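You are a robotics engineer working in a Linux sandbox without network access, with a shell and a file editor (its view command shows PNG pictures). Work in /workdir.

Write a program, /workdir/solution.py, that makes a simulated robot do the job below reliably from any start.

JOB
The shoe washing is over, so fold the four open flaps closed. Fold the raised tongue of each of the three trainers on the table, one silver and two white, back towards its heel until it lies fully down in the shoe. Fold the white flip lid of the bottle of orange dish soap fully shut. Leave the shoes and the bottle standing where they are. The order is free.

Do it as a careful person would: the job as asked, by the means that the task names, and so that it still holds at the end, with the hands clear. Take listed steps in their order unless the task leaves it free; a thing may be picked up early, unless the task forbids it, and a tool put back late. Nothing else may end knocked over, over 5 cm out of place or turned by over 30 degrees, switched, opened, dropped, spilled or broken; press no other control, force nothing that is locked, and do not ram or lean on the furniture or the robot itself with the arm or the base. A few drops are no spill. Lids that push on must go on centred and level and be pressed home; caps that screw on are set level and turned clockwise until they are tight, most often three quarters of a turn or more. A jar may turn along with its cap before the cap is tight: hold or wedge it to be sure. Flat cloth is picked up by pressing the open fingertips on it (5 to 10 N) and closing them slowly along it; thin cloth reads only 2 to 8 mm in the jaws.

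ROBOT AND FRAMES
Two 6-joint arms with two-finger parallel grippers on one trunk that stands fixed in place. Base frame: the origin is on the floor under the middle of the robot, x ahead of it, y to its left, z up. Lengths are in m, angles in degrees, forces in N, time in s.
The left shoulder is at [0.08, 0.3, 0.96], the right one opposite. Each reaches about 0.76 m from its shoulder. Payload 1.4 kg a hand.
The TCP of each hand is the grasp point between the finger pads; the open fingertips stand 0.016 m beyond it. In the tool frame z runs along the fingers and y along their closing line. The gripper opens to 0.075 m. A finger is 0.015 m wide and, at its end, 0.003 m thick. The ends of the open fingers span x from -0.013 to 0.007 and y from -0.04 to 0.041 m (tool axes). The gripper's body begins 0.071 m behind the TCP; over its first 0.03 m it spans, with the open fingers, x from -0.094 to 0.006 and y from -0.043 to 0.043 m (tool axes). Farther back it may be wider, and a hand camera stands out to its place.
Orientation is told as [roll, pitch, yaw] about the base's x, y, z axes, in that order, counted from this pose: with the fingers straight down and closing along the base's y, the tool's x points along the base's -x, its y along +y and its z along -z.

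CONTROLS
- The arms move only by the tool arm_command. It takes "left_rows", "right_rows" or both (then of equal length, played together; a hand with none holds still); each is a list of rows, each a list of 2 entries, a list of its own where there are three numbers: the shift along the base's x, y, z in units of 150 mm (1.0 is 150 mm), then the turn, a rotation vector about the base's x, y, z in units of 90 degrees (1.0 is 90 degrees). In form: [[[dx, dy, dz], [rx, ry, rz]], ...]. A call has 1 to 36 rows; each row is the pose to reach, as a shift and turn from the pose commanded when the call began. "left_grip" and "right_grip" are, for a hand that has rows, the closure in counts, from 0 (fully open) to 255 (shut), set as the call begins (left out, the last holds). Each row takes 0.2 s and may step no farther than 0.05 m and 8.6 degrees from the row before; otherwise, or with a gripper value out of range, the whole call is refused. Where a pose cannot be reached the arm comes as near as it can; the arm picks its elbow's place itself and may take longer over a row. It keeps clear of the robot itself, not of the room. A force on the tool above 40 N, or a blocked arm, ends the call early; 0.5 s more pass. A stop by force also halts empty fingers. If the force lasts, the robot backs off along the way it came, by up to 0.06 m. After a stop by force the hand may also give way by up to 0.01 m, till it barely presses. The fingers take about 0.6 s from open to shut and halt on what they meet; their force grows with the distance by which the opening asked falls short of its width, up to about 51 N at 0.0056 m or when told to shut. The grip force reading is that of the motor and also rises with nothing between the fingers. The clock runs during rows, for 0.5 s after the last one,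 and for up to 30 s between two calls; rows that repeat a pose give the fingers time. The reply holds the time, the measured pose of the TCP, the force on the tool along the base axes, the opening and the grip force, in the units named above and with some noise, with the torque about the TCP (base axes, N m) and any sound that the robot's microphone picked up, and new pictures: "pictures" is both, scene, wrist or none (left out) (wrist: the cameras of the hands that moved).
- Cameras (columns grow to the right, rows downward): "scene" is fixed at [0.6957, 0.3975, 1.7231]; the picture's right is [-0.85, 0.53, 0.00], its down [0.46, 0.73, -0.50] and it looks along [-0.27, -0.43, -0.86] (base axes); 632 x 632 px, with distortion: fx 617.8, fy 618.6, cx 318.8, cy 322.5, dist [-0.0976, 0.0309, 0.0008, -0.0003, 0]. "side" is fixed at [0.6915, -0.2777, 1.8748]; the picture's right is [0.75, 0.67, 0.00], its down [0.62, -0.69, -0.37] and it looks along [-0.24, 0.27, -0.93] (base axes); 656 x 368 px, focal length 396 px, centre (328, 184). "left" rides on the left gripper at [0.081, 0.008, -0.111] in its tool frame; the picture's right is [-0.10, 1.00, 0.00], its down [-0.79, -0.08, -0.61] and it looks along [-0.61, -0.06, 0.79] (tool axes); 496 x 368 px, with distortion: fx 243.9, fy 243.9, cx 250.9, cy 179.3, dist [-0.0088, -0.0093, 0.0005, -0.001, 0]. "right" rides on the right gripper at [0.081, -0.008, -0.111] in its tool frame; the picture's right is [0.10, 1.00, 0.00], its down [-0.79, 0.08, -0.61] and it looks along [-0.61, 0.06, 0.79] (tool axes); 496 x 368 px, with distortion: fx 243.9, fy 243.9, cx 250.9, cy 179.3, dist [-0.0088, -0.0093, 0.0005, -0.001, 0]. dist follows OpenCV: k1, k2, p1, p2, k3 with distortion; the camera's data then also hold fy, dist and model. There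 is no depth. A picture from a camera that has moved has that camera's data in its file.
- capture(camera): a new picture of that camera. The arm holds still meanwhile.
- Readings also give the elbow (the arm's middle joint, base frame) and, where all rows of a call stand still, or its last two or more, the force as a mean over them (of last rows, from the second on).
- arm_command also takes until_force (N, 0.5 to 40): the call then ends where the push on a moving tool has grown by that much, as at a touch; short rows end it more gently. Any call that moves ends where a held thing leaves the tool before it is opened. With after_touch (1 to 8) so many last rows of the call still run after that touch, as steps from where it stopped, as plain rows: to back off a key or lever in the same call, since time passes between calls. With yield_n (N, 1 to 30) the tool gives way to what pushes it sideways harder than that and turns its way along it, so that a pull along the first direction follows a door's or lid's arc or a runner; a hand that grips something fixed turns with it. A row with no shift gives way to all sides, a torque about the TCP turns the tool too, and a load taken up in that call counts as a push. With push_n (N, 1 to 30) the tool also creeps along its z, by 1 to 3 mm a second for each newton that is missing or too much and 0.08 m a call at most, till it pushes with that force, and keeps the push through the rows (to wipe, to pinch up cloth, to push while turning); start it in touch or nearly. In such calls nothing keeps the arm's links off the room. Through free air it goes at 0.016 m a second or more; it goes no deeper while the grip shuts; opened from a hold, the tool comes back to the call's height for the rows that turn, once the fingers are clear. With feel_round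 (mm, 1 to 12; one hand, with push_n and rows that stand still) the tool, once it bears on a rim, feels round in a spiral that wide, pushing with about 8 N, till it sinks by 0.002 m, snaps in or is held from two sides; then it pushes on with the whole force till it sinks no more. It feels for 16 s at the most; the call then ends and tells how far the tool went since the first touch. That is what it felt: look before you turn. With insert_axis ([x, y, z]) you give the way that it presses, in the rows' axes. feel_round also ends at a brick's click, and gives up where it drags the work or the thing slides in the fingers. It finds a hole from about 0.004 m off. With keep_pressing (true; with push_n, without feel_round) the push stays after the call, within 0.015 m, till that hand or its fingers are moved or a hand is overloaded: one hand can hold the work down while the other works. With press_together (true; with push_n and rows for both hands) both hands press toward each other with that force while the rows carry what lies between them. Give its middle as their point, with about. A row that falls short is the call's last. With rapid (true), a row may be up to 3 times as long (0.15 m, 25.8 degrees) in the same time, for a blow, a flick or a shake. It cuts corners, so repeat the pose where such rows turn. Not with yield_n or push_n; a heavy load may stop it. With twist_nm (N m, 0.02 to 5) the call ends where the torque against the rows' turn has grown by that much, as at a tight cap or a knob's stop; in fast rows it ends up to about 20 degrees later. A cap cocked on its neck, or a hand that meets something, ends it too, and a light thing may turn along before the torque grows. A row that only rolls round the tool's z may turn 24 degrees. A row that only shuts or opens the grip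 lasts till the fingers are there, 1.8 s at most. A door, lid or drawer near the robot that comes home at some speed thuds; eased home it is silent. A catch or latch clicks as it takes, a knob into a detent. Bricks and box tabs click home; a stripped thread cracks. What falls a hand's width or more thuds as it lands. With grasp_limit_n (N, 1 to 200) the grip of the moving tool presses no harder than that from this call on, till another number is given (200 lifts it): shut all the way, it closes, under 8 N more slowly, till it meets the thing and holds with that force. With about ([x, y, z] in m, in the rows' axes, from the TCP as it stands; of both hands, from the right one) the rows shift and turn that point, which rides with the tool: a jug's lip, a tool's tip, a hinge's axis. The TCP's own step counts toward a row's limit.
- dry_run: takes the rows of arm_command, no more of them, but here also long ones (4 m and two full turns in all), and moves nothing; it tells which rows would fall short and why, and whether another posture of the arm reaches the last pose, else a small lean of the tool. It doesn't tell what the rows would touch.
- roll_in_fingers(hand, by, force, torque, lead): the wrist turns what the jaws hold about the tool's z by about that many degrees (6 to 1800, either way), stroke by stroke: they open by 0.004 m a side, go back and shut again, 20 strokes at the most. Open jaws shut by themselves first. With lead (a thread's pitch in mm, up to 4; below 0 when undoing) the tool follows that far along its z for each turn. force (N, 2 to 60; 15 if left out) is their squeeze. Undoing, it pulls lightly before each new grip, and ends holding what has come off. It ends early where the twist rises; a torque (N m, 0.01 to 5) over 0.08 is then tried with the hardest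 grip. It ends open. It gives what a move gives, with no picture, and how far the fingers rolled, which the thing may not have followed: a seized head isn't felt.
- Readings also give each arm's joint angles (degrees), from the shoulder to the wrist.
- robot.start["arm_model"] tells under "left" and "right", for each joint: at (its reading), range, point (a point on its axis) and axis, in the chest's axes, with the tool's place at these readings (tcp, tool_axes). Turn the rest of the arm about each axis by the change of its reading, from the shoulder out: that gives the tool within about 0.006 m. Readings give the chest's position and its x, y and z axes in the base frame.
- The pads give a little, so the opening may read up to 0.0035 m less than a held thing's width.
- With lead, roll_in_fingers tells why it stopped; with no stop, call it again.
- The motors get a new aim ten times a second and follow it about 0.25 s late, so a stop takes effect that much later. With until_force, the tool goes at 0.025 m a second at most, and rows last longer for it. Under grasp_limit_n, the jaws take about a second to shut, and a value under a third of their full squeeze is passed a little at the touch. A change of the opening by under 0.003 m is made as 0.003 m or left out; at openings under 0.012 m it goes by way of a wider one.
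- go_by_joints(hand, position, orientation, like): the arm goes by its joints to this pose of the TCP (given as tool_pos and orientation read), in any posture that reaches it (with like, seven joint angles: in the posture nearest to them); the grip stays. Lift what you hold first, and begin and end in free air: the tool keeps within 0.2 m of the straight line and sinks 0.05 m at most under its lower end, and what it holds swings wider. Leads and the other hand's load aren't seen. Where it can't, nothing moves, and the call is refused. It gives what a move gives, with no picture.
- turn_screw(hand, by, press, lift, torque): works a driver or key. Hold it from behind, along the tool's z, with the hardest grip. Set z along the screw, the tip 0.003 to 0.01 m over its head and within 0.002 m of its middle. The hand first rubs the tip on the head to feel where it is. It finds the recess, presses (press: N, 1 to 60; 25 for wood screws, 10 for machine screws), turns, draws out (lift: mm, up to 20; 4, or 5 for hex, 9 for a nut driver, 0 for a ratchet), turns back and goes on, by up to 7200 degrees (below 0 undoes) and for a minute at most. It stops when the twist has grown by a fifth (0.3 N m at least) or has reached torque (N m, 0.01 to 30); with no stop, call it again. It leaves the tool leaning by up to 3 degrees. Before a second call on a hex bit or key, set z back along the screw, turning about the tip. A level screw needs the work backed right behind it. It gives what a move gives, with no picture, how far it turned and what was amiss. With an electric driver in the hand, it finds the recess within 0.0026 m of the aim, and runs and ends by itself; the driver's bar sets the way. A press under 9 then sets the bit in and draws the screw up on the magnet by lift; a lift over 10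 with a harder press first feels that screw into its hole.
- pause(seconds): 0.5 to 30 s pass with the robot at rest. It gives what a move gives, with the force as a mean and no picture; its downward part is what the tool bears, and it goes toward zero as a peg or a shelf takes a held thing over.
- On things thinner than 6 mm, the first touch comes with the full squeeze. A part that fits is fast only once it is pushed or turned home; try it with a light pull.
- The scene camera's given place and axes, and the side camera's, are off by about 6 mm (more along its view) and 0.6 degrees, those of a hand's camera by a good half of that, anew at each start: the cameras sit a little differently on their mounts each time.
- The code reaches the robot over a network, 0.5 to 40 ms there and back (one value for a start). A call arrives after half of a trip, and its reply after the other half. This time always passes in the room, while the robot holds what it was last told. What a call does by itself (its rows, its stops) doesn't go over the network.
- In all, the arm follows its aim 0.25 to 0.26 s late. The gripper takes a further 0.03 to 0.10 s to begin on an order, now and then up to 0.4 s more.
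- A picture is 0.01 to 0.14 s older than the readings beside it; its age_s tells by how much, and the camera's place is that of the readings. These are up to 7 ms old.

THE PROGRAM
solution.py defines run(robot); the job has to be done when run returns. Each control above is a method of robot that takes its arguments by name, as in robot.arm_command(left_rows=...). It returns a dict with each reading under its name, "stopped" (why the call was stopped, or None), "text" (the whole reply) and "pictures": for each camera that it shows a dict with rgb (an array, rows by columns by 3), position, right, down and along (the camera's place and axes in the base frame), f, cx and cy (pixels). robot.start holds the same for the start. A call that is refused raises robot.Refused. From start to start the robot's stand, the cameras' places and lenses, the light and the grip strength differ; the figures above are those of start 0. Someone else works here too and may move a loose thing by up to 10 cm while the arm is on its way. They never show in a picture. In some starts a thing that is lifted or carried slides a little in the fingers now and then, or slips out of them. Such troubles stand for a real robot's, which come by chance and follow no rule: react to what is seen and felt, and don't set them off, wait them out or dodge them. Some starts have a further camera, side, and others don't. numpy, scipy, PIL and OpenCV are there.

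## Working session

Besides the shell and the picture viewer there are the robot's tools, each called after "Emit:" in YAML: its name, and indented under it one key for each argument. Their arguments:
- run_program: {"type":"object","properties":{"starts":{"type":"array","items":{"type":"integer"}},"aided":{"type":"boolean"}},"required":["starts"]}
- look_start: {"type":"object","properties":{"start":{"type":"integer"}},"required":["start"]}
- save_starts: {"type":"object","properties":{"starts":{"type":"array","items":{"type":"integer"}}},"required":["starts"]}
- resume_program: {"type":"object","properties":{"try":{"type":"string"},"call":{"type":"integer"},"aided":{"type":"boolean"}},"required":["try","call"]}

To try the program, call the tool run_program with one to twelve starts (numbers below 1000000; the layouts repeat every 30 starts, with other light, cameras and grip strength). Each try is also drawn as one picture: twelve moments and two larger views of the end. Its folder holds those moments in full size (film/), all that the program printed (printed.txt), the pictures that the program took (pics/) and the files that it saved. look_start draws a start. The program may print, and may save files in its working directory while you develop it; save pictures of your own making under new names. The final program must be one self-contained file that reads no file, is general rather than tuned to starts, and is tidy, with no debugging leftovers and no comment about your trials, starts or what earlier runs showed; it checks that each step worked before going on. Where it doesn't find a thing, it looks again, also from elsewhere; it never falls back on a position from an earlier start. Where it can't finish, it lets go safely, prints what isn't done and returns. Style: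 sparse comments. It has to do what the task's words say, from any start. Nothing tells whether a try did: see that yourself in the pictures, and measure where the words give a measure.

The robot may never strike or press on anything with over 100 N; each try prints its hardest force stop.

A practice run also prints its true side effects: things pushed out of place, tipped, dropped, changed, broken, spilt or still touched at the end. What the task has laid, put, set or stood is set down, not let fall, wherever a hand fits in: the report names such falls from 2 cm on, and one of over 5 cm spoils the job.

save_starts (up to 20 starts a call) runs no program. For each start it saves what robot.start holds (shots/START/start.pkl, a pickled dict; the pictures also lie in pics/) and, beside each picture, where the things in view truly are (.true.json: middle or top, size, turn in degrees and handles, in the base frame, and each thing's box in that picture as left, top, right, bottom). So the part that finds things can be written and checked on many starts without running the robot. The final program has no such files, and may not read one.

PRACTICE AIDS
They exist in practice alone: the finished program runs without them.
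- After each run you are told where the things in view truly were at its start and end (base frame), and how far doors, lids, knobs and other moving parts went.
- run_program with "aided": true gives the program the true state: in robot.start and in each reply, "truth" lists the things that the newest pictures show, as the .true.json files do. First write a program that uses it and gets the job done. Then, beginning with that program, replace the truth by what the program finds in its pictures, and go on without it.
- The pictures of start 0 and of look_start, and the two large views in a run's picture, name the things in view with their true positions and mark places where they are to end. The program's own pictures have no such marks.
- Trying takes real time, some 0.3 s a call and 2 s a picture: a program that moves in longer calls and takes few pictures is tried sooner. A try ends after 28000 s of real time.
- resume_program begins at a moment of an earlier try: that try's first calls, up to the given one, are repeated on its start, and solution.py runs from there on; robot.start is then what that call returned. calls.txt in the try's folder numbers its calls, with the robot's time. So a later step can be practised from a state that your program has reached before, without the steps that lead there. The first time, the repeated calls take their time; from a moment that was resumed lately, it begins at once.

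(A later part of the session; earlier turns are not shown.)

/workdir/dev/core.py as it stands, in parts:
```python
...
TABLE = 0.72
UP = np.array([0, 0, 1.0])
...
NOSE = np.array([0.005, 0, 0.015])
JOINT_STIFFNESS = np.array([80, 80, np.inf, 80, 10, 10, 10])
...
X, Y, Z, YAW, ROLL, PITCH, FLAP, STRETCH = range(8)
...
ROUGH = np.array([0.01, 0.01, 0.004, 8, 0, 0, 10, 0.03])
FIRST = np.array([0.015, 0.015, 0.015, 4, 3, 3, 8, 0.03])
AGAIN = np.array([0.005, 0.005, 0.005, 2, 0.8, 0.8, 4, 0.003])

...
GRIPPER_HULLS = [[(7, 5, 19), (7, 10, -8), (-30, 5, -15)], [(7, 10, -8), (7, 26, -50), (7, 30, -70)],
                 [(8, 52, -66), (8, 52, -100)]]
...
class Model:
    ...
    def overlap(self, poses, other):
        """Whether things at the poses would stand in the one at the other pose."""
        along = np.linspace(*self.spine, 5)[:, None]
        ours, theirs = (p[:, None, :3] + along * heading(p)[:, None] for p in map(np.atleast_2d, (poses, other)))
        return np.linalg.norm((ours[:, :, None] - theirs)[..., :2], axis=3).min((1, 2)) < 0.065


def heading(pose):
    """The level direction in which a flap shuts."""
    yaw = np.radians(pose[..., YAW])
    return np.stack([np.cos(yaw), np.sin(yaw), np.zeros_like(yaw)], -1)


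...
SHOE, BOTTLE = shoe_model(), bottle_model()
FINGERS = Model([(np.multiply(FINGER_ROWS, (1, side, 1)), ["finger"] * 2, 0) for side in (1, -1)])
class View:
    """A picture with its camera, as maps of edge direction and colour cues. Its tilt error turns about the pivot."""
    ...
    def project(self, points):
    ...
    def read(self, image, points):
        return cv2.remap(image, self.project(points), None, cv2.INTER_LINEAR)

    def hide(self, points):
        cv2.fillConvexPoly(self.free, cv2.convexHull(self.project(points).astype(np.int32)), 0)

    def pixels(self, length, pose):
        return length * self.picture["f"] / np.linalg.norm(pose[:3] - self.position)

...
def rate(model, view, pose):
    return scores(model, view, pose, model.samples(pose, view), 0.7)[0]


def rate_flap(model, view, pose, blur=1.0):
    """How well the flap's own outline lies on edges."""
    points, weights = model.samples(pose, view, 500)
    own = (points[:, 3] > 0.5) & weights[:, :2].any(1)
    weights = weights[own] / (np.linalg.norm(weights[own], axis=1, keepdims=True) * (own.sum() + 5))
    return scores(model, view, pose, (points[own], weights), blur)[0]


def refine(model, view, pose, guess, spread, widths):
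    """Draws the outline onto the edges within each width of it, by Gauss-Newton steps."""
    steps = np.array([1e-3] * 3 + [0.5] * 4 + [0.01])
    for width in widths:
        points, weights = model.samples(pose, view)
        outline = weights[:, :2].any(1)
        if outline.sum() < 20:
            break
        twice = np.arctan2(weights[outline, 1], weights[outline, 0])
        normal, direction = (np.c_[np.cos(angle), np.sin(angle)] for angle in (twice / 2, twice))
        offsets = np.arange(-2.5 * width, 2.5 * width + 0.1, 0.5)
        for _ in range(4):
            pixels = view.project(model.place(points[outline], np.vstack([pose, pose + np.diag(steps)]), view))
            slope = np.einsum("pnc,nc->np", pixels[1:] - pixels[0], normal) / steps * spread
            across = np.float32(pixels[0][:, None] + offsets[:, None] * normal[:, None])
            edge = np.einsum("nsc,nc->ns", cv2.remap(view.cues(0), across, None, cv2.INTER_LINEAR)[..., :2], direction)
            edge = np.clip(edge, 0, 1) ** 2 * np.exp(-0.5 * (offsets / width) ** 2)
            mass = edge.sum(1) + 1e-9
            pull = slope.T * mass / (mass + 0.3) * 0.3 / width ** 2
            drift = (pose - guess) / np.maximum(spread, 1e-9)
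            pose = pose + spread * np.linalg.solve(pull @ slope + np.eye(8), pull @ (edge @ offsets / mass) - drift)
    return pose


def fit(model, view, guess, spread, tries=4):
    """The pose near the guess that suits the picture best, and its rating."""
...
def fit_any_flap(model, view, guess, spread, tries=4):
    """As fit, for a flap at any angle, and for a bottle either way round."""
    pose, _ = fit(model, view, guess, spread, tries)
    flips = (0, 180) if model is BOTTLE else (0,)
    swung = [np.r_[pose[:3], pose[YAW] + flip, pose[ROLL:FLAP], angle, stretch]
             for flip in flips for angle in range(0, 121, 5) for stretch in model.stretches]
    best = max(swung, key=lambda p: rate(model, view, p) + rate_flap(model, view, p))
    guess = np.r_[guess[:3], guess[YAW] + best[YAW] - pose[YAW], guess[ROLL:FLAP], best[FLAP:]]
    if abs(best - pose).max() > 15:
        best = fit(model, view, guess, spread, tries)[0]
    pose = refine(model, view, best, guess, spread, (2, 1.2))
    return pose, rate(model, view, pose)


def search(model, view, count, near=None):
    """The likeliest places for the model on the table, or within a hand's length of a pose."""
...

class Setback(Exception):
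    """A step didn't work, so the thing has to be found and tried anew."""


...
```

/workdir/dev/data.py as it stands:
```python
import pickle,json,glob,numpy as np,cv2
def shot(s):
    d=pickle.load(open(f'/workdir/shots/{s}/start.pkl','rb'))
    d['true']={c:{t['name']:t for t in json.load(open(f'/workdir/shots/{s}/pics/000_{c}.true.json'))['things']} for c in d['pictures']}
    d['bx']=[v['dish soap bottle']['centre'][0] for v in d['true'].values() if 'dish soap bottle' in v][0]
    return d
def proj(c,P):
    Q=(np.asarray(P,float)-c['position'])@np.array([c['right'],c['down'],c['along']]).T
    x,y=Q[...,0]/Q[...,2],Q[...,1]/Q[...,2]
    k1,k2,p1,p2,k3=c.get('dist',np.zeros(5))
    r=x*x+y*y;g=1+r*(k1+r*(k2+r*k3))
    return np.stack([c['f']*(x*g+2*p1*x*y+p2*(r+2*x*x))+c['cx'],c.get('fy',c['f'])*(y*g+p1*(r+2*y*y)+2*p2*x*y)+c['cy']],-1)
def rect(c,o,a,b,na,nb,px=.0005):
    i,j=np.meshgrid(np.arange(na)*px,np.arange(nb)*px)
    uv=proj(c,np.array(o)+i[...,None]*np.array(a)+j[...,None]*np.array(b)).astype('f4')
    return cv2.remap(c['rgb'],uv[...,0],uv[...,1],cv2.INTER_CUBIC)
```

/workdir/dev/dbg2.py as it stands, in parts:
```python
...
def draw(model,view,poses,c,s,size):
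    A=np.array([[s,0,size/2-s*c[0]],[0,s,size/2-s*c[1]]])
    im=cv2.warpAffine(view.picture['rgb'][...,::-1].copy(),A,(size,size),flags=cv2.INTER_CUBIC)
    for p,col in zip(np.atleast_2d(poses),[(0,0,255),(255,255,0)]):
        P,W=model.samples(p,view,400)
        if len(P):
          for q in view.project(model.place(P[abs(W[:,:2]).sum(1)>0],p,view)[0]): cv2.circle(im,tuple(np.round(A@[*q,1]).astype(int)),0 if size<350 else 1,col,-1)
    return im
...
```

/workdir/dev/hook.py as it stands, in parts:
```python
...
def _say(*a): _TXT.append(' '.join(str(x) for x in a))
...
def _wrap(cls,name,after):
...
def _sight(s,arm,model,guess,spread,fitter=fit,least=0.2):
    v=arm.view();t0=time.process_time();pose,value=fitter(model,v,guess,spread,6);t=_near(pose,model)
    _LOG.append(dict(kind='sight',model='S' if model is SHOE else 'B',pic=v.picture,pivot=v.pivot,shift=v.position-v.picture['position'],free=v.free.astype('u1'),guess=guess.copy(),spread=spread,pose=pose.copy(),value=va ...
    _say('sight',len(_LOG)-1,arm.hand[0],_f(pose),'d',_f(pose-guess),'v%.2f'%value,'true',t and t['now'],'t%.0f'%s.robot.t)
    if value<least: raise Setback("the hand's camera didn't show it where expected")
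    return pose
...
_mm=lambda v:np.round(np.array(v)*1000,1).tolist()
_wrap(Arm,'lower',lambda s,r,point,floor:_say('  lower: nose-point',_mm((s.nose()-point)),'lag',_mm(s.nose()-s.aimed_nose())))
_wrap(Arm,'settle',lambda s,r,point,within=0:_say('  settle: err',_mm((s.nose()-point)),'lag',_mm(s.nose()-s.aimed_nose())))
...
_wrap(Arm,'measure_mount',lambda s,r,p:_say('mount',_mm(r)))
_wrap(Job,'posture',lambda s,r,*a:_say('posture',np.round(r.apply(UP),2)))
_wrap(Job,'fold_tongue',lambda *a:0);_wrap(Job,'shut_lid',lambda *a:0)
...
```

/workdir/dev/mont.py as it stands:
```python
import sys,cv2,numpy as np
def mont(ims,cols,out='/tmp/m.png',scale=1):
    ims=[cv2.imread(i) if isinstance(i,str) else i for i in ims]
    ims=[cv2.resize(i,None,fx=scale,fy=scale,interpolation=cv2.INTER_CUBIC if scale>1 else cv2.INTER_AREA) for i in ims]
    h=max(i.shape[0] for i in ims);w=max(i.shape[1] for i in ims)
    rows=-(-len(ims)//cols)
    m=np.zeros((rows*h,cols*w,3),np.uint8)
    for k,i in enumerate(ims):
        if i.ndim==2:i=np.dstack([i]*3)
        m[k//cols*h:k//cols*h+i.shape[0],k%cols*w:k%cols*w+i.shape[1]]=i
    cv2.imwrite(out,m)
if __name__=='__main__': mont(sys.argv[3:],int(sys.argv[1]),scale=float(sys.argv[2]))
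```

View /tmp/m.png

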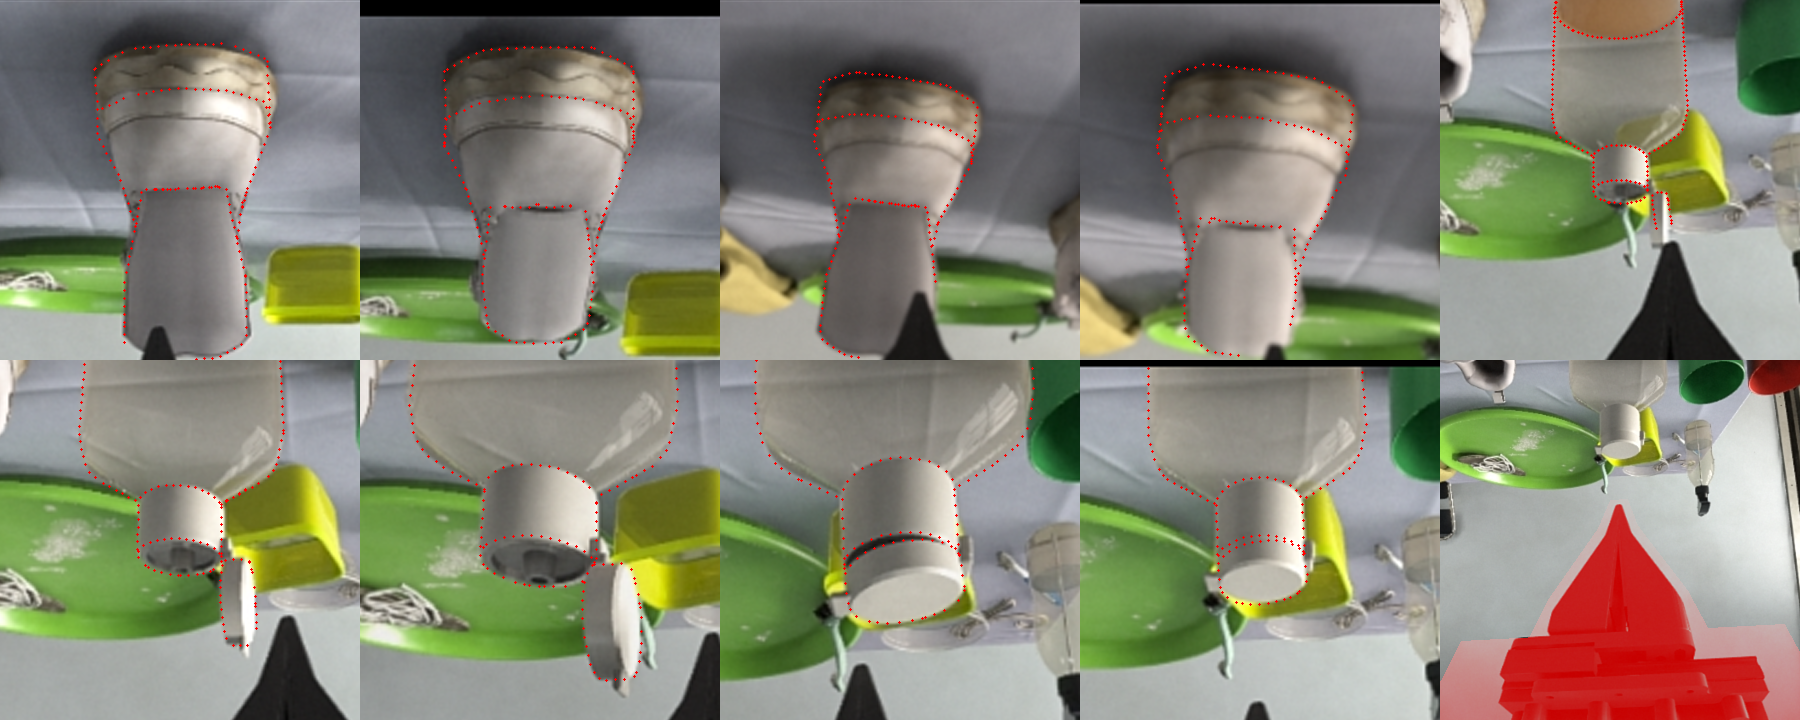

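```bash
cd /workdir/dev; python3 - <<'E'
s=open('core.py').read()
s=s.replace("""    flips = (0, 180) if model is BOTTLE else (0,)
""","""    flips = (0, 180) if model is BOTTLE else (0,)
    stretches = model.stretches if spread[STRETCH] else [pose[STRETCH]]
""").replace("for stretch in model.stretches]","for stretch in stretches]")
s=s.replace("AGAIN = np.array([0.005, 0.005, 0.005, 2, 0.8, 0.8, 4, 0.003])","AGAIN = np.array([0.006, 0.006, 0.006, 2, 0.8, 0.8, 4, 0])")
s=s[:s.index("class Setback")]+'''def lid_gap(view, pose):
    """How dark the seam under the lid is on the side away from its hinge: near 0 when it has snapped home."""
    facing = np.arctan2(*(view.position - pose[:3])[[Y, X]]) - np.radians(pose[YAW])
    around = np.linspace(-1.0, 1.0, 21) + facing
    around = np.sort(around[np.argsort(-np.cos(around))[:10]])
    around, height = np.meshgrid(around, np.linspace(0.242, 0.254, 25))
    points = np.c_[0.016 * np.cos(around.ravel()), 0.016 * np.sin(around.ravel()), height.ravel(), np.zeros(height.size)]
    grey = view.read(view.rgb.mean(2), BOTTLE.place(points, pose, view)).reshape(height.shape)
    return 1 - np.median(grey[4:-4].min(0) / np.minimum(grey[:6].max(0), grey[-6:].max(0)))


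class Setback(Exception):
    """A step didn't work, so the thing has to be found and tried anew."""


def leaning(lean, yaw=0.0):
    """The tool's turn with the fingers leaning forward from straight down by so many degrees."""
    return Rotation.from_euler("yz", [180 - lean, yaw], degrees=True)


def gateway(point):
    """The place above the table's near edge from which a point is approached."""
    return np.array([0.31, point[Y], TABLE + 0.32])


class Arm:
    """One arm, steered by the tip of its shut fingers. A tool pose is the TCP's place and the tool's turn."""

    def __init__(self, robot, hand):
        self.robot, self.hand = robot, hand
        self.side = 1 if hand == "left" else -1
        self.reply = robot.start
        self.aim = self.reading()
        self.trail = np.zeros(3), Rotation.identity()
        self.clicked = False
        self.mount = self.measure_mount(robot.start["pictures"][hand])

    def reading(self):
        turn = Rotation.from_euler("xyz", self.reply[f"{self.hand}_orientation"], degrees=True)
        return np.array(self.reply[f"{self.hand}_tool_pos"]), turn * leaning(0)

    def nose(self):
        place, turn = self.reading()
        return place + turn.apply(NOSE)

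    def aimed_nose(self):
        return self.aim[0] + self.aim[1].apply(NOSE)

    def measure_mount(self, picture):
        """How far the camera sits from its given place, in tool axes, judged by the open fingers."""
        place, turn = self.reading()
        axes = turn.inv().as_matrix()
        in_tool = {name: axes @ picture[name] for name in ("right", "down", "along")}
        view = View({**picture, **in_tool, "position": axes @ (picture["position"] - place)})
        pose, value = fit(FINGERS, view, np.eye(8)[STRETCH], np.r_[[0.004] * 3, np.zeros(5)])
        return -pose[:3] if value > 0.15 else np.zeros(3)

    def view(self):
        picture = self.robot.capture(camera=self.hand)["pictures"][self.hand]
        place, turn = self.reading()
        view = View(picture, self.nose(), turn.apply(self.mount))
        for half in GRIPPER_HULLS:
            view.hide(place + turn.apply(np.vstack([half, np.multiply(half, (1, -1, 1))]) / 1000))
        return view

    def rows(self, poses):
        start, facing = self.aim
        rows = [[((place - start) / 0.15).tolist(), ((turn * facing.inv()).as_rotvec(degrees=True) / 90).tolist()]
                for place, turn in poses]
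        return {f"{self.hand}_rows": rows}

    def reaches(self, points, turn):
        reply = self.robot.dry_run(**self.rows([(point - turn.apply(NOSE), turn) for point in points]))
        return "fall short" not in reply["text"]

    def follow(self, poses, step):
        path = [self.aim]
        for place, turn in poses:
            start, facing = path[-1]
            swing = (turn * facing.inv()).as_rotvec(degrees=True)
            count = max(1, int(np.ceil(max(np.linalg.norm(place - start) / step, np.linalg.norm(swing) / 7))))
            path += [(start + (place - start) * k, Rotation.from_rotvec(swing * k, degrees=True) * facing)
                     for k in np.arange(1, count + 1) / count]
        for first in range(1, len(path), 36):
            batch = path[first:first + 36]
            self.reply = self.robot.arm_command(**self.rows(batch), **{f"{self.hand}_grip": 255})
            self.clicked |= "click" in str(self.reply.get("heard"))
            self.aim = batch[-1]
            if self.reply["stopped"]:
                self.aim = self.reading()
                raise Setback(f"the {self.hand} arm was stopped")
            if "out of reach" in self.reply["text"] and np.linalg.norm(self.aimed_nose() - self.nose()) > 0.04:
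                self.aim = self.reading()
                raise Setback(f"the {self.hand} arm fell short")

    def move(self, points, turn=None, step=0.03):
        turn = self.aim[1] if turn is None else turn
        self.follow([(point - turn.apply(NOSE), turn) for point in points], step)

    def steer(self, points, step=0.01):
        """As move, allowing for how far the arm trails its aim."""
        trail = self.aimed_nose() - self.nose()
        self.move([point + trail for point in points], step=step)

    def settle(self, point, within=0.0015):
        for _ in range(5):
            if np.linalg.norm(point - self.nose()) < within:
                break
            self.steer([point])

    def lower(self, point, leeway, step):
        """Feels straight down till the fingertip bears on something, within the leeway of the point's height."""
        place, turn = self.reading()
        self.trail = self.aim[0] - place, self.aim[1] * turn.inv()
        free = self.nose()[Z] - self.aimed_nose()[Z]
        while self.nose()[Z] > point[Z] - leeway:
            self.move([self.aimed_nose() + np.r_[0.7 * (point - self.nose())[:2], -step]], step=0.004)
            held = self.nose()[Z] - self.aimed_nose()[Z] - free
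            if held > 2.5 * step and self.nose()[Z] < point[Z] + leeway / 2 or held > 0.02:
                return
        raise Setback("nothing was felt under the fingertip")

    def kinematics(self, angles):
        """The tool pose in the chest's axes at these joint angles, and each joint's axis and a point on it."""
        model = self.robot.start["arm_model"][self.hand]
        turn, shift, axes, points = Rotation.identity(), np.zeros(3), [], []
        for axis, point, at, angle in zip(model["axis"], model["point"], model["at"], angles):
            axes.append(turn.apply(axis))
            points.append(turn.apply(point) + shift)
            turn = turn * Rotation.from_rotvec(np.multiply(axis, angle - at), degrees=True)
            shift = points[-1] - turn.apply(point)
        return turn.apply(model["tcp"]) + shift, turn, np.array(axes), np.array(points)

    def press(self, force):
        """Pushes straight down and eases off again. The aim leads each soft joint by its share of the load."""
        place, turn = self.reading()
        angles = np.array(self.reply[f"{self.hand}_joint angles"])
        tcp, rest, axes, points = self.kinematics(angles)
        give = np.degrees(np.cross(axes, tcp + turn.apply(NOSE) - points) @ -UP / JOINT_STIFFNESS)
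        ramp = [*np.linspace(2, force, force // 2), *[force] * 4, *np.linspace(force, 0, force // 4 + 2)[1:]]
        loaded = [self.kinematics(angles + give * load)[:2] for load in ramp]
        place, turn = place + self.trail[0], self.trail[1] * turn
        self.follow([(place + led - tcp, bent * rest.inv() * turn) for led, bent in loaded], 0.05)

    def park(self):
        """Lifts the hand and draws it back to beside the table's near edge."""
        for _ in range(3):
            try:
                lifted = self.nose() + (0, 0, 0.04)
                self.move([np.r_[lifted[:2], max(lifted[Z], TABLE + 0.2)]], step=0.02)
                self.move([gateway(lifted), gateway([0, 0.48 * self.side])], leaning(36))
                return
            except Setback:
                continue


class Job:
    def __init__(self, robot):
        self.robot = robot
        self.arms = [Arm(robot, "left"), Arm(robot, "right")]

    def fixed_views(self):
        names = [name for name in ("scene", "side") if name in self.robot.start["pictures"]]
        return [View(self.robot.capture(camera=name)["pictures"][name]) for name in names]

    def viewpoints(self, near):
        """The fixed cameras' views, then the hands' from above the table's near edge."""
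        yield self.fixed_views(), ROUGH
        for y in [0.2, -0.2, 0.4, -0.4, 0.05] if near is None else [near[Y] + 0.08, near[Y] - 0.08]:
            arm = self.arms[int(y < 0)]
            try:
                arm.move([gateway([0, y])], leaning(15))
                views = [arm.view()]
            except Setback:
                views = []
            arm.park()
            yield views, FIRST

    def spot(self, model, views, spread, count, near, others):
        found = [fit_any_flap(model, view, guess, spread, 2) for view in views
                 for guess in search(model, view, count + 1, near)]
        return [(pose, value) for pose, value in found
                if value > 0.5 and not any(model.overlap(pose, other)[0] for other in others)]

    def find(self, model, count=1, near=None, others=()):
        """The poses of up to so many things, looking from further places while some are missing."""
        sightings, poses = [], []
        for views, spread in self.viewpoints(near):
            sightings += self.spot(model, views, spread, count, near, others)
            poses = []
            for pose, _ in sorted(sightings, key=lambda sighting: -sighting[1]):
                if not any(model.overlap(pose, kept)[0] for kept in poses):
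                    poses.append(np.r_[pose[:ROLL], 0, 0, pose[FLAP:]])
            if len(poses) >= count:
                break
        return poses[:count]

    def approach(self, model, pose, others, lookout, farthest, leans):
        """Brings a hand to the lookout in a posture that reaches all the work, and sees that the thing is still there."""
        arms = sorted(self.arms, key=lambda arm: -arm.side * pose[Y])
        choices = ((arm, leaning(lean, yaw * arm.side)) for arm in arms for yaw in (0, -25, 25) for lean in leans)
        for arm, turn in choices:
            if arm.reaches([gateway(lookout), lookout, farthest], turn):
                break
        else:
            raise Setback("it is out of reach")
        arm.move([gateway(lookout), lookout], turn)
        seen = self.spot(model, self.fixed_views(), ROUGH, 1, pose, others)
        if seen and np.linalg.norm((max(seen, key=lambda sighting: sighting[1])[0] - pose)[:2]) > 0.035:
            raise Setback("it was moved")
        return arm

    def sight(self, arm, model, guess, spread, fitter=fit, least=0.2):
        view = arm.view()
        pose, value = fitter(model, view, guess, spread, 6)
        if value < least:
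            raise Setback("the hand's camera didn't show it where expected")
        return pose, view

    def fold_tongue(self, pose, others):
        def at(along, up):
            return pose[:3] + along * heading(pose) + up * UP

        arm = self.approach(SHOE, pose, others, at(-0.16, 0.08), at(0.095, 0.07), (50, 60, 70, 78))
        pose, _ = self.sight(arm, SHOE, pose, FIRST, fit_any_flap)
        lookout = arm.aimed_nose()
        arc = [at(0.085 * np.cos(a), 0.085 * np.sin(a)) for a in np.radians([125, 105, 85, 70])]
        arm.steer([at(-0.11, 0.07), *arc, at(0.064, 0.07)])
        arm.lower(at(0.066, 0.047), 0.03, 0.005)
        arm.press(8)
        arm.move([arm.nose() + 0.04 * UP, at(-0.02, 0.11), lookout], step=0.02)
        pose[FLAP] = 0
        pose, _ = self.sight(arm, SHOE, pose, AGAIN, fit_any_flap)
        if pose[FLAP] > 12:
            raise Setback("the tongue still stands up")

    def shut_lid(self, pose, others):
        def at(along, up, back=0.0):
            return pose[:3] + along * heading(pose) + (-back, 0, up)

        arm = self.approach(BOTTLE, pose, others, at(0, 0.09, 0.15) + (0, 0.05, 0), at(0, 0.035, -0.015), (36, 43, 50, 58, 66))
        pose, _ = self.sight(arm, BOTTLE, np.r_[pose[:FLAP], 80, 1], FIRST * [1, 1, 1, 2, 1, 1, 1, 0], fit_any_flap, 0.35)
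        arm.clicked = False
        if pose[FLAP] > 12:
            for point in (-0.05, 0.045, 0.05), (-0.054, 0.026, 0):
                arm.steer([at(*point)], 0.02)
                pose, _ = self.sight(arm, BOTTLE, pose, AGAIN)
            arm.settle(at(-0.054, 0.024))
            arm.steer([at(-0.009, 0.024), at(0.001, 0.02)], 0.004)
            arm.lower(at(0.001, 0.01), 0.01, 0.003)
            arm.move([arm.nose() + 0.025 * UP], step=0.01)
            pose[FLAP] = 6
        else:
            arm.steer([at(0.012, 0.045, 0.05)], 0.02)
            pose, _ = self.sight(arm, BOTTLE, pose, AGAIN)
        arm.settle(at(0.012, 0.03), 0.003)
        pose, _ = self.sight(arm, BOTTLE, pose, AGAIN)
        if pose[FLAP] > 15:
            raise Setback("the lid didn't fold over")
        arm.settle(at(0.011, 0.018))
        arm.lower(at(0.011, 0.011), 0.01, 0.003)
        for force in range(12, 37, 4):
            if arm.clicked:
                break
            arm.press(force)
        arm.move([arm.nose() + 0.025 * UP], step=0.01)
        arm.steer([at(0, 0.04, 0.01)], 0.02)
        pose[FLAP] = 2
        pose, view = self.sight(arm, BOTTLE, pose, AGAIN, least=0.15)
        if pose[FLAP] > 12 or lid_gap(view, pose) > 0.25:
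            raise Setback("the lid hasn't snapped home")

    def close(self, model, pose, others):
        """Shuts one flap, in a few tries. Gives the thing's last pose and what is still amiss, if anything."""
        amiss = None
        for _ in range(5):
            seen = self.find(model, near=pose, others=others) or self.find(model, others=others)
            if not seen:
                return pose, "it can't be found any more"
            pose, amiss = seen[0], None
            try:
                (self.fold_tongue if model is SHOE else self.shut_lid)(pose.copy(), others)
            except Setback as setback:
                amiss = str(setback)
            self.park()
            if amiss is None:
                break
        return pose, amiss

    def park(self):
        for arm in self.arms:
            if np.linalg.norm(arm.nose() - gateway([0, 0.48 * arm.side])) > 0.04:
                arm.park()

    def do(self):
        self.park()
        left_over = []
        for model, name, count in (SHOE, "trainer's tongue", 3), (BOTTLE, "bottle's lid", 1):
            poses = self.find(model, count)
            left_over += [f"a {name}: not found"] * (count - len(poses))
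            for k in range(len(poses)):
                poses[k], amiss = self.close(model, poses[k], poses[:k] + poses[k + 1:])
                if amiss:
                    left_over.append(f"the {name} at y = {poses[k][Y]:.2f}: {amiss}")
        return left_over


def run(robot):
    left_over = Job(robot).do()
    print("Not done: " + "; ".join(left_over) if left_over else "All four flaps are shut.")
'''
open('core.py','w').write(s)
h=open('hook.py').read()
h=h.replace("    return pose\n","    return pose,v\n").replace("'t%.0f'%s.robot.t)","'t%.0f'%s.robot.t,'gap %.2f'%lid_gap(v,pose) if model is BOTTLE else '')")
h=h.replace("""_wrap(Arm,'lower',lambda s,r,point,floor:_say('  lower: nose-point',_mm((s.nose()-point)),'lag',_mm(s.nose()-s.aimed_nose())))""",
"""_H=[]
_wrap(Arm,'follow',lambda s,*a:_H.append((s.nose(),s.aimed_nose())))
_lo=Arm.lower
def _lower(s,point,*a):
    n=len(_H)-1
    try: _lo(s,point,*a)
    finally: _say('  lower: nose-point',_mm((s.nose()-point)),'lag',_mm(s.nose()-s.aimed_nose()),'z/lag',*['%.0f/%.0f'%((p-point)[2]*1000,(p-q)[2]*1000) for p,q in _H[n:]])
Arm.lower=_lower""")
h=h.replace("_wrap(Job,'posture',lambda s,r,*a:_say('posture',np.round(r.apply(UP),2)))","_wrap(Job,'approach',lambda s,r,*a:_say('posture',r.hand,np.round(r.aim[1].apply(UP),2)))")
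open('hook.py','w').write(h)
E
cat core.py hook.py > ../solution.py
```

```text
(no output)
```

Emit:
run_program:
  starts: [2,3,23,28]
  aided: true

```text
start 2: the program ran to its end; ended at 313 s after 146 calls; force stops 0; side effects: none; picture: runs/013_start2/film.png
truly, at the start (base frame, m): silver trainer tongue middle [0.472, -0.3, 0.831], turned to 100.1 degrees (shut 0.0, open 150.0); white left trainer tongue middle [0.504, -0.1, 0.832], turned to 70.0 degrees (shut 0.0, open 150.0); white right trainer tongue middle [0.504, 0.1, 0.832], turned to 70.0 degrees (shut 0.0, open 150.0); dish soap flip lid middle [0.55, 0.302, 0.987], turned to 88.0 degrees (shut 0.0, open 150.0); dish soap bottle middle [0.55, 0.28, 0.843], turned 90.0 degrees; white right trainer middle [0.572, 0.099, 0.774], turned -180.0 degrees; green brush pot middle [0.7, 0.418, 0.763], turned 90.0 degrees; silver trainer middle [0.572, -0.301, 0.775], turned -180.0 degrees; red brush pot middle [0.682, 0.518, 0.763], turned 90.0 degrees
truly, at the end (base frame, m): silver trainer tongue middle [0.572, -0.3, 0.81], turned to -0.0 degrees (shut 0.0, open 150.0); white left trainer tongue middle [0.562, -0.1, 0.805], turned to -0.0 degrees (shut 0.0, open 150.0); white right trainer tongue middle [0.565, 0.098, 0.805], turned to -0.0 degrees (shut 0.0, open 150.0); dish soap flip lid middle [0.55, 0.28, 0.973], turned to -0.0 degrees (shut 0.0, open 150.0); dish soap bottle middle [0.55, 0.28, 0.843], turned 90.0 degrees; silver trainer middle [0.572, -0.301, 0.775], turned 180.0 degrees
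truly, parts that move: silver trainer tongue turns from 0 (shut) to 150 (open) degrees: 100.1 at the start, -0 to 100.1 on the way, -0 at the end; white left trainer tongue turns from 0 (shut) to 150 (open) degrees: 70 at the start, -0 to 70 on the way, -0 at the end; white right trainer tongue turns from 0 (shut) to 150 (open) degrees: 70 at the start, -0 to 70 on the way, -0 at the end; dish soap flip lid turns from 0 (shut) to 150 (open) degrees: 88 at the start, -0 to 88 on the way, -0 at the end
All four flaps are shut.
t312 cpu109 ["SETBACK shut_lid the lid hasn't snapped home"] ['28']

start 3: the program ran to its end; ended at 226 s after 105 calls; force stops 0; side effects: none; picture: runs/013_start3/film.png
truly, at the start (base frame, m): silver trainer tongue middle [0.522, -0.3, 0.831], turned to 100.1 degrees (shut 0.0, open 150.0); white left trainer tongue middle [0.554, -0.1, 0.832], turned to 70.0 degrees (shut 0.0, open 150.0); white right trainer tongue middle [0.554, 0.1, 0.832], turned to 70.0 degrees (shut 0.0, open 150.0); dish soap flip lid middle [0.6, 0.302, 0.987], turned to 88.0 degrees (shut 0.0, open 150.0); dish soap bottle middle [0.6, 0.28, 0.843], turned 90.0 degrees; white right trainer middle [0.622, 0.099, 0.774], turned -180.0 degrees; green brush pot middle [0.75, 0.418, 0.763], turned 90.0 degrees; silver trainer middle [0.622, -0.301, 0.775], turned -180.0 degrees; red brush pot middle [0.732, 0.518, 0.763], turned 90.0 degrees
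truly, at the end (base frame, m): silver trainer tongue middle [0.623, -0.301, 0.81], turned to -0.0 degrees (shut 0.0, open 150.0); white left trainer tongue middle [0.612, -0.1, 0.805], turned to -0.0 degrees (shut 0.0, open 150.0); white right trainer tongue middle [0.614, 0.099, 0.805], turned to -0.0 degrees (shut 0.0, open 150.0); dish soap flip lid middle [0.6, 0.28, 0.973], turned to -0.0 degrees (shut 0.0, open 150.0); dish soap bottle middle [0.6, 0.28, 0.843], turned 90.0 degrees
truly, parts that move: silver trainer tongue turns from 0 (shut) to 150 (open) degrees: 100.1 at the start, -0 to 100.1 on the way, -0 at the end; white left trainer tongue turns from 0 (shut) to 150 (open) degrees: 70 at the start, -0 to 70 on the way, -0 at the end; white right trainer tongue turns from 0 (shut) to 150 (open) degrees: 70 at the start, -0 to 70 on the way, -0 at the end; dish soap flip lid turns from 0 (shut) to 150 (open) degrees: 88 at the start, -0 to 88 on the way, -0 at the end
All four flaps are shut.
t226 cpu89 [] ['24']

start 23: the program ran to its end; ended at 269 s after 141 calls; force stops 0; side effects: none; picture: runs/013_start23/film.png
truly, at the start (base frame, m): silver trainer tongue middle [0.422, -0.3, 0.831], turned to 100.1 degrees (shut 0.0, open 150.0); white left trainer tongue middle [0.454, -0.1, 0.832], turned to 70.0 degrees (shut 0.0, open 150.0); white right trainer tongue middle [0.454, 0.1, 0.832], turned to 70.0 degrees (shut 0.0, open 150.0); dish soap flip lid middle [0.5, 0.302, 0.987], turned to 88.0 degrees (shut 0.0, open 150.0); silver trainer middle [0.522, -0.301, 0.775], turned -180.0 degrees; dish soap bottle middle [0.5, 0.28, 0.843], turned 90.0 degrees; white left trainer middle [0.522, -0.099,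 0.774], turned 180.0 degrees; white right trainer middle [0.522, 0.099, 0.774], turned -180.0 degrees; green brush pot middle [0.65, 0.418, 0.763], turned 90.0 degrees; red brush pot middle [0.632, 0.518, 0.763], turned 90.0 degrees
truly, at the end (base frame, m): silver trainer tongue middle [0.522, -0.3, 0.81], turned to -0.0 degrees (shut 0.0, open 150.0); white left trainer tongue middle [0.512, -0.1, 0.805], turned to -0.0 degrees (shut 0.0, open 150.0); white right trainer tongue middle [0.514, 0.099, 0.805], turned to -0.0 degrees (shut 0.0, open 150.0); dish soap flip lid middle [0.5, 0.28, 0.973], turned to -0.0 degrees (shut 0.0, open 150.0); dish soap bottle middle [0.5, 0.28, 0.843], turned 90.0 degrees; silver trainer middle [0.522, -0.301, 0.775], turned 180.0 degrees; red brush pot middle [0.632, 0.518, 0.763], turned 90.0 degrees
truly, parts that move: silver trainer tongue turns from 0 (shut) to 150 (open) degrees: 100.1 at the start, -0 to 100.1 on the way, -0 at the end; white left trainer tongue turns from 0 (shut) to 150 (open) degrees: 70 at the start, -0 to 70 on the way, -0 at the end; white right trainer tongue turns from 0 (shut) to 150 (open) degrees: 70 at the start, -0 to 70 on the way, -0 at the end; dish soap flip lid turns from 0 (shut) to 150 (open) degrees: 88 at the start, -0 to 88 on the way, -0 at the end
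All four flaps are shut.
t269 cpu108 ['SETBACK shut_lid nothing was felt under the fingertip'] ['24']

start 28: the program ran to its end; ended at 220 s after 113 calls; force stops 0; side effects: none; picture: runs/013_start28/film.png
truly, at the start (base frame, m): silver trainer tongue middle [0.472, -0.3, 0.831], turned to 100.1 degrees (shut 0.0, open 150.0); white left trainer tongue middle [0.504, -0.1, 0.832], turned to 70.0 degrees (shut 0.0, open 150.0); white right trainer tongue middle [0.504, 0.1, 0.832], turned to 70.0 degrees (shut 0.0, open 150.0); dish soap flip lid middle [0.55, 0.302, 0.987], turned to 88.0 degrees (shut 0.0, open 150.0); dish soap bottle middle [0.55, 0.28, 0.843], turned 90.0 degrees; white right trainer middle [0.572, 0.099, 0.774], turned -180.0 degrees; green brush pot middle [0.7, 0.418, 0.763], turned 90.0 degrees; silver trainer middle [0.572, -0.301, 0.775], turned -180.0 degrees; red brush pot middle [0.682, 0.518, 0.763], turned 90.0 degrees
truly, at the end (base frame, m): silver trainer tongue middle [0.572, -0.3, 0.81], turned to -0.0 degrees (shut 0.0, open 150.0); white left trainer tongue middle [0.564, -0.099, 0.805], turned to -0.0 degrees (shut 0.0, open 150.0); white right trainer tongue middle [0.565, 0.098, 0.805], turned to -0.0 degrees (shut 0.0, open 150.0); dish soap flip lid middle [0.55, 0.28, 0.973], turned to -0.0 degrees (shut 0.0, open 150.0); dish soap bottle middle [0.55, 0.28, 0.843], turned 90.0 degrees
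truly, parts that move: silver trainer tongue turns from 0 (shut) to 150 (open) degrees: 100.1 at the start, -0 to 100.1 on the way, -0 at the end; white left trainer tongue turns from 0 (shut) to 150 (open) degrees: 70 at the start, -0 to 70 on the way, -0 at the end; white right trainer tongue turns from 0 (shut) to 150 (open) degrees: 70 at the start, -0 to 70 on the way, -0 at the end; dish soap flip lid turns from 0 (shut) to 150 (open) degrees: 88 at the start, -0 to 88 on the way, -0 at the end
All four flaps are shut.
t220 cpu88 [] ['12']
```

```bash
cd /workdir/runs; for s in 2 23; do echo == $s; awk '/^spot.* 9[67][0-9] /{f=1} f' 013_start$s/log.txt | grep -v -e ^spot -e posture| cut -c1-170; done; for s in 2 3 23 28; do echo == $s; grep -e 'true [-17]*0' -e lower 013_start$s/log.txt | head -9 | sed 's/^sight [0-9]* //; s/\[[^]]*\] d//' | cut -c1-150; done
```

```text
== 2
sight 16 l [546 279 979 265.2 1.4 -3.6 83.8 1.00] d [-1 -0 12 188.7 1.4 -3.6 3.8 0.00] v0.78 true 88.0 t172 gap 0.01
sight 17 l [546 279 980 268.0 1.2 -3.8 85.3 1.00] d [0 1 1 2.7 -0.2 -0.2 1.5 0.00] v0.69 true 88.0 t184 gap 0.01
sight 18 l [546 283 980 269.5 1.2 -3.9 86.1 1.00] d [0 3 0 1.5 -0.0 -0.1 0.7 0.00] v0.50 true 88.0 t186 gap 0.02
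  settle: err [0.4, 0.4, 1.5] lag [0.6, -0.7, 2.9]
  lower: nose-point [1.3, -0.1, 0.1] lag [3.9, 2.5, 5.0] z/lag 4/-3 0/-4 0/-1 0/2 0/5
  settle: err [0.8, -1.3, 0.5] lag [0.8, -0.1, 2.4]
sight 19 l [547 277 981 269.4 0.6 -4.1 5.7 1.00] d [0 -6 1 -0.1 -0.5 -0.2 -0.3 0.00] v0.48 true 6.1 t199 gap 0.51
  settle: err [-1.9, 0.7, -5.9] lag [0.2, 0.1, -4.5]
  lower: nose-point [0.0, -0.1, 0.0] lag [2.5, 0.1, 3.4] z/lag 1/-5 0/-3 0/1 0/3
  press 12 [545.8, 265.9, 992.3] False
  press 16 [545.1, 267.6, 993.4] False
  press 20 [542.7, 266.9, 993.1] False
  press 24 [538.4, 267.1, 993.0] False
  press 28 [533.4, 265.8, 988.3] False
  press 32 [529.4, 267.1, 982.6] False
  press 36 [526.1, 266.5, 977.1] False
sight 20 l [545 280 982 269.3 0.6 -3.7 4.8 1.00] d [-1 3 1 -0.1 -0.1 0.4 2.8 0.00] v0.40 true 6.2 t244 gap 0.46
SETBACK shut_lid the lid hasn't snapped home
sight 23 l [544 279 980 -90.0 1.4 -3.7 6.0 1.00] d [-8 -5 10 -1.2 1.4 -3.7 -74.0 0.00] v0.76 true 6.2 t259 gap 0.31
sight 24 l [545 276 980 -90.5 0.7 -4.1 6.1 1.00] d [1 -3 0 -0.4 -0.7 -0.4 0.1 0.00] v0.77 true 6.2 t271 gap 0.51
  settle: err [2.0, -0.5, -0.2] lag [2.5, 0.2, 2.6]
sight 25 l [546 278 981 -90.9 0.4 -4.2 5.5 1.00] d [1 1 1 -0.4 -0.2 -0.1 -0.7 0.00] v0.45 true 6.2 t274 gap 0.52
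  settle: err [-0.4, 0.3, 1.0] lag [-1.5, -1.9, -2.7]
  lower: nose-point [2.0, -1.1, -0.8] lag [4.6, -1.0, 6.5] z/lag 8/-3 8/0 5/0 2/1 -0/1 -1/4 -1/6
  press 12 [549.0, 266.1, 992.7] False
  press 16 [549.9, 267.2, 992.7] False
  press 20 [548.4, 266.5, 992.0] False
  press 24 [548.6, 266.5, 991.6] False
  REPLY None click []
  press 28 [548.2, 268.6, 993.6] True
sight 26 l [546 280 981 -90.8 0.6 -4.5 2.2 1.00] d [-0 2 -0 0.1 0.1 -0.2 0.2 0.00] v0.56 true -0.0 t308 gap 0.02
== 23
sight 16 l [499 282 979 268.4 -1.5 -3.8 1.5 1.00] d [-0 9 13 181.9 -1.5 -3.8 -78.5 0.00] v0.82 true 88.0 t170 gap 0.01
sight 17 l [499 277 979 269.1 -2.0 -3.7 1.1 1.00] d [-1 -4 -0 0.7 -0.6 0.1 -0.4 0.00] v0.72 true 88.0 t182 gap 0.01
  settle: err [0.9, -0.9, -0.0] lag [-4.3, 0.2, -1.2]
sight 18 l [498 277 979 269.7 -2.1 -3.7 1.9 1.00] d [-0 -1 1 0.6 -0.1 -0.1 0.8 0.00] v0.44 true 88.0 t184 gap 0.02
  settle: err [0.1, -0.3, 1.9] lag [0.6, -1.6, -3.7]
  lower: nose-point [0.4, -0.1, -11.2] lag [-0.0, -0.5, -2.7] z/lag 9/-4 6/-4 3/-3 1/-2 -2/-3 -5/-3 -8/-3 -11/-3
SETBACK shut_lid nothing was felt under the fingertip
sight 21 l [500 282 978 268.6 -1.5 -3.7 80.7 1.00] d [0 9 12 182.2 -1.5 -3.7 0.7 0.00] v0.85 true 88.0 t208 gap 0.01
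sight 22 l [501 282 978 270.4 -1.6 -3.9 83.7 1.00] d [1 -0 0 1.8 -0.1 -0.2 3.1 0.00] v0.81 true 88.0 t220 gap 0.02
sight 23 l [500 281 979 271.4 -1.5 -4.1 85.6 1.00] d [-1 -1 1 1.0 0.1 -0.2 1.8 0.00] v0.61 true 88.0 t222 gap 0.03
  settle: err [1.2, -0.1, 1.7] lag [2.0, -0.5, -1.4]
  lower: nose-point [1.7, -0.0, 1.8] lag [4.5, -0.1, 8.4] z/lag 10/-2 7/-1 6/0 3/1 2/3 2/6 2/8
  settle: err [-0.4, -0.1, -1.6] lag [-1.6, 0.6, -2.0]
sight 24 l [497 276 979 271.3 -1.9 -4.2 6.2 1.00] d [-3 -4 1 -0.1 -0.4 -0.0 0.2 0.00] v0.50 true 6.1 t237 gap 0.45
  settle: err [0.7, -0.1, 2.0] lag [1.0, 0.2, -2.2]
  lower: nose-point [2.0, -0.3, 1.3] lag [4.6, -0.8, 8.1] z/lag 9/-2 5/-3 2/-3 1/-1 1/2 1/5 1/8
  press 12 [498.2, 266.1, 992.2] False
  press 16 [497.4, 266.0, 992.1] False
  press 20 [497.2, 265.6, 992.5] False
  REPLY None click []
  press 24 [493.1, 264.4, 990.1] True
sight 25 l [497 278 980 271.2 -2.0 -4.5 2.5 1.00] d [-0 2 1 -0.1 -0.1 -0.3 0.5 0.00] v0.46 true -0.0 t265 gap 0.02
== 2
r  [10 3 9 -0.2 1.6 -0.1 -0.0 0.00] v0.69 true 100.1 t34 
  lower: nose-point [1.4, -0.1, -6.3] lag [3.8, -1.0, 15.7] z/lag 20/2 16/3 9/1 6/3 3/5 0/7 -5/7 -6/11 -6/16
r  [-2 -2 2 0.4 0.5 -0.1 5.8 0.00] v0.72 true -0.0 t60 
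r  [7 6 11 0.1 5.1 3.3 -19.3 -0.00] v0.57 true 70.0 t76 
  lower: nose-point [3.0, 0.9, 0.5] lag [8.7, 3.8, 20.1] z/lag 24/4 20/4 13/3 10/4 7/6 4/8 1/11 1/15 1/20
r  [-3 3 2 -0.6 0.3 -0.1 5.3 0.00] v0.63 true -0.0 t103 
l  [2 -18 13 -0.4 -2.7 -1.2 0.8 0.00] v0.59 true 70.0 t120 
  lower: nose-point [3.1, -1.3, 6.7] lag [-0.5, -1.9, 18.7] z/lag 22/4 18/5 11/3 7/4 6/8 6/13 7/19
l  [1 -5 2 -0.5 0.1 -0.1 5.2 0.00] v0.66 true -0.0 t145 
== 3
l  [15 7 1 -0.9 4.1 2.2 4.0 0.00] v0.53 true 70.0 t34 
  lower: nose-point [4.0, -1.3, 4.2] lag [7.8, -5.1, 21.7] z/lag 22/5 18/5 13/5 10/7 8/10 5/13 4/17 4/22
l  [0 -4 2 -1.1 0.3 0.0 4.0 0.00] v0.55 true -0.0 t60 
r  [10 11 -0 -0.4 -0.8 0.8 -2.0 0.01] v0.79 true 100.1 t75 
  lower: nose-point [3.4, 0.0, 2.5] lag [4.4, -1.1, 18.8] z/lag 23/4 17/3 11/2 8/4 3/4 3/9 3/14 2/19
r  [-0 -3 2 1.1 0.1 -0.4 5.0 0.00] v0.77 true -0.0 t101 
r  [12 9 9 -0.9 1.0 2.2 8.7 -0.00] v0.64 true 70.0 t117 
  lower: nose-point [3.1, 1.2, 1.5] lag [5.8, 3.9, 18.3] z/lag 23/4 18/4 13/5 8/4 5/7 3/9 2/13 2/18
r  [-3 4 2 0.2 -0.2 -0.0 4.9 0.00] v0.68 true -0.0 t144 
== 23
l  [5 -8 3 1.5 -2.9 0.4 -15.5 -0.19] v0.59 true 70.0 t35 
  lower: nose-point [3.3, -0.5, 7.6] lag [0.8, 0.4, 18.5] z/lag 23/4 17/3 12/2 9/4 8/9 7/13 8/18
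l  [1 -1 2 0.2 -0.1 0.0 3.8 0.00] v0.58 true -0.0 t60 
r  [12 7 5 0.7 -0.5 2.6 7.6 -0.00] v0.55 true 70.0 t76 
  lower: nose-point [0.8, 0.3, -3.7] lag [3.7, 2.0, 16.1] z/lag 21/1 16/1 12/2 8/3 7/7 2/7 -2/7 -3/12 -4/16
r  [-0 1 1 0.1 -0.4 -0.0 4.7 0.00] v0.65 true -0.0 t103 
r  [4 12 -4 1.3 -1.4 1.6 -1.6 0.01] v0.61 true 100.1 t118 
  lower: nose-point [4.3, 0.3, -1.4] lag [6.6, -0.6, 13.1] z/lag 21/-0 15/-0 11/1 6/1 3/2 -0/4 -1/8 -1/13
r  [-1 -2 -1 0.9 0.2 -0.2 1.1 0.00] v0.68 true -0.0 t144 
== 28
l  [6 -10 1 0.8 -2.8 0.2 -39.3 -0.00] v0.55 true 70.0 t34 
  lower: nose-point [3.7, -1.0, 9.3] lag [1.6, -0.1, 21.0] z/lag 22/4 18/4 10/2 9/6 9/11 9/16 9/21
l  [3 -3 1 0.5 -0.2 0.0 4.6 0.00] v0.54 true -0.0 t59 
r  [11 15 -4 3.2 -1.5 1.1 -0.8 0.01] v0.59 true 100.1 t75 
  lower: nose-point [2.8, 0.5, -1.2] lag [6.5, 0.6, 16.0] z/lag 19/1 14/1 9/1 5/2 3/6 1/8 -1/11 -1/16
r  [-0 -2 1 1.1 -0.0 -0.2 0.1 0.00] v0.66 true -0.0 t101 
r  [10 8 -2 1.1 -1.2 3.1 5.2 -0.00] v0.51 true 70.0 t116 
  lower: nose-point [3.6, 0.9, 3.8] lag [4.3, 2.4, 20.3] z/lag 22/3 16/3 12/4 7/3 4/6 4/10 4/15 4/20
r  [1 4 1 0.7 -0.4 0.1 4.2 0.00] v0.54 true -0.0 t143 
```

```bash
cd /workdir/dev; cat >> dbg2.py <<'E'
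def vw(l):
    v=View(l['pic'],l['pivot'],l['shift']);v.free=l['free'].astype('f4');return v
def log(run): return pickle.load(open(f'/workdir/runs/{run}/log.pkl','rb'))
def capshot(v,pose,size=300,s=None):
    c=v.project(BOTTLE.place(np.array([[0,0,.25,0]]),pose,v)[0])[0];return draw(BOTTLE,v,pose,c,s or size/v.pixels(.1,pose),size)
E
python3 - <<'E'
from dbg2 import *
out=[]
for r in('013_start23','013_start2','013_start3','013_start28'):
    for k,l in enumerate(log(r)):
        if l['kind']=='sight' and l['model']=='B' and l['fitter']!='fit':
            v=vw(l);p=l['pose'].copy();out.append(capshot(v,p))
            o=''
            for a in(0,6,45,80,85,90,95):
                p[FLAP]=a;o+=' %d:%.2f/%.2f'%(a,rate(BOTTLE,v,p),rate_flap(BOTTLE,v,p))
            print(r,k,o)
mont(out,6)
E
grep -h -e press -e ' l .*gap' ../runs/013_start{3,28}/log.txt | cut -c1-130
```

```text
013_start23 16  0:0.82/0.09 6:0.81/0.05 45:0.82/0.03 80:0.85/0.08 85:0.86/0.00 90:0.85/0.00 95:0.85/0.00
013_start23 21  0:0.83/0.12 6:0.82/0.06 45:0.83/0.00 80:0.86/0.09 85:0.86/0.06 90:0.87/-0.01 95:0.87/-0.01
013_start2 16  0:0.75/0.13 6:0.74/0.11 45:0.75/0.00 80:0.77/0.14 85:0.78/0.17 90:0.77/0.08 95:0.78/0.01
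013_start2 23  0:0.74/0.21 6:0.76/0.30 45:0.70/-0.05 80:0.71/0.06 85:0.72/0.14 90:0.73/0.15 95:0.73/0.12
013_start3 16  0:0.82/0.15 6:0.80/0.11 45:0.79/0.05 80:0.82/0.16 85:0.84/0.32 90:0.84/0.32 95:0.83/0.22
013_start28 16  0:0.78/0.07 6:0.78/0.07 45:0.78/-0.00 80:0.80/0.12 85:0.80/0.14 90:0.80/0.12 95:0.80/0.07
  press 8 [641.9, 94.7, 830.2] False
  press 8 [638.7, -301.1, 827.7] False
  press 8 [635.8, -99.8, 835.9] False
sight 16 l [588 270 966 270.1 4.3 0.8 86.4 1.00] d [-3 -1 -2 -4.8 4.3 0.8 6.4 0.00] v0.84 true 88.0 t172 gap 0.01
sight 17 l [592 276 966 269.6 4.5 0.7 87.0 1.00] d [3 6 0 -0.5 0.1 -0.1 0.6 0.00] v0.67 true 88.0 t184 gap 0.03
sight 18 l [593 282 966 269.1 4.7 1.0 88.0 1.00] d [2 6 -0 -0.5 0.2 0.3 0.9 0.00] v0.39 true 88.0 t186 gap 0.02
sight 19 l [597 279 967 268.5 4.6 0.5 5.9 1.00] d [3 -3 1 -0.6 -0.1 -0.4 -0.1 0.00] v0.44 true 6.1 t196 gap 0.56
  press 12 [598.0, 267.5, 978.0] False
  press 16 [598.3, 268.9, 978.4] False
  press 20 [600.3, 268.7, 977.8] False
  press 24 [599.6, 267.6, 975.7] True
sight 20 l [596 281 966 268.3 4.8 0.1 2.7 1.00] d [-1 2 -1 -0.2 0.2 -0.4 0.7 0.00] v0.36 true -0.0 t221 gap 0.03
  press 8 [583.0, 86.0, 834.2] False
  press 8 [585.9, -286.1, 818.5] False
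  press 8 [582.3, -94.7, 822.2] False
sight 16 l [550 282 976 271.0 -3.6 -2.7 84.9 1.00] d [3 5 9 178.5 -3.6 -2.7 4.9 0.00] v0.80 true 88.0 t170 gap 0.04
sight 17 l [551 280 976 272.0 -3.5 -2.8 85.3 1.00] d [1 -1 0 0.9 0.1 -0.1 0.5 0.00] v0.76 true 88.0 t182 gap 0.03
sight 18 l [550 280 977 272.5 -3.4 -3.0 86.2 1.00] d [-1 -0 1 0.5 0.1 -0.2 0.8 0.00] v0.53 true 88.0 t184 gap 0.02
sight 19 l [548 278 976 272.6 -3.5 -2.6 6.4 1.00] d [-2 -2 -0 0.1 -0.1 0.4 0.4 0.00] v0.35 true 6.1 t202 gap 0.45
  press 12 [549.0, 266.0, 986.0] True
sight 20 l [548 280 977 272.4 -3.7 -3.0 2.8 1.00] d [-0 2 0 -0.2 -0.3 -0.4 0.8 0.00] v0.45 true -0.0 t215 gap 0.02
```

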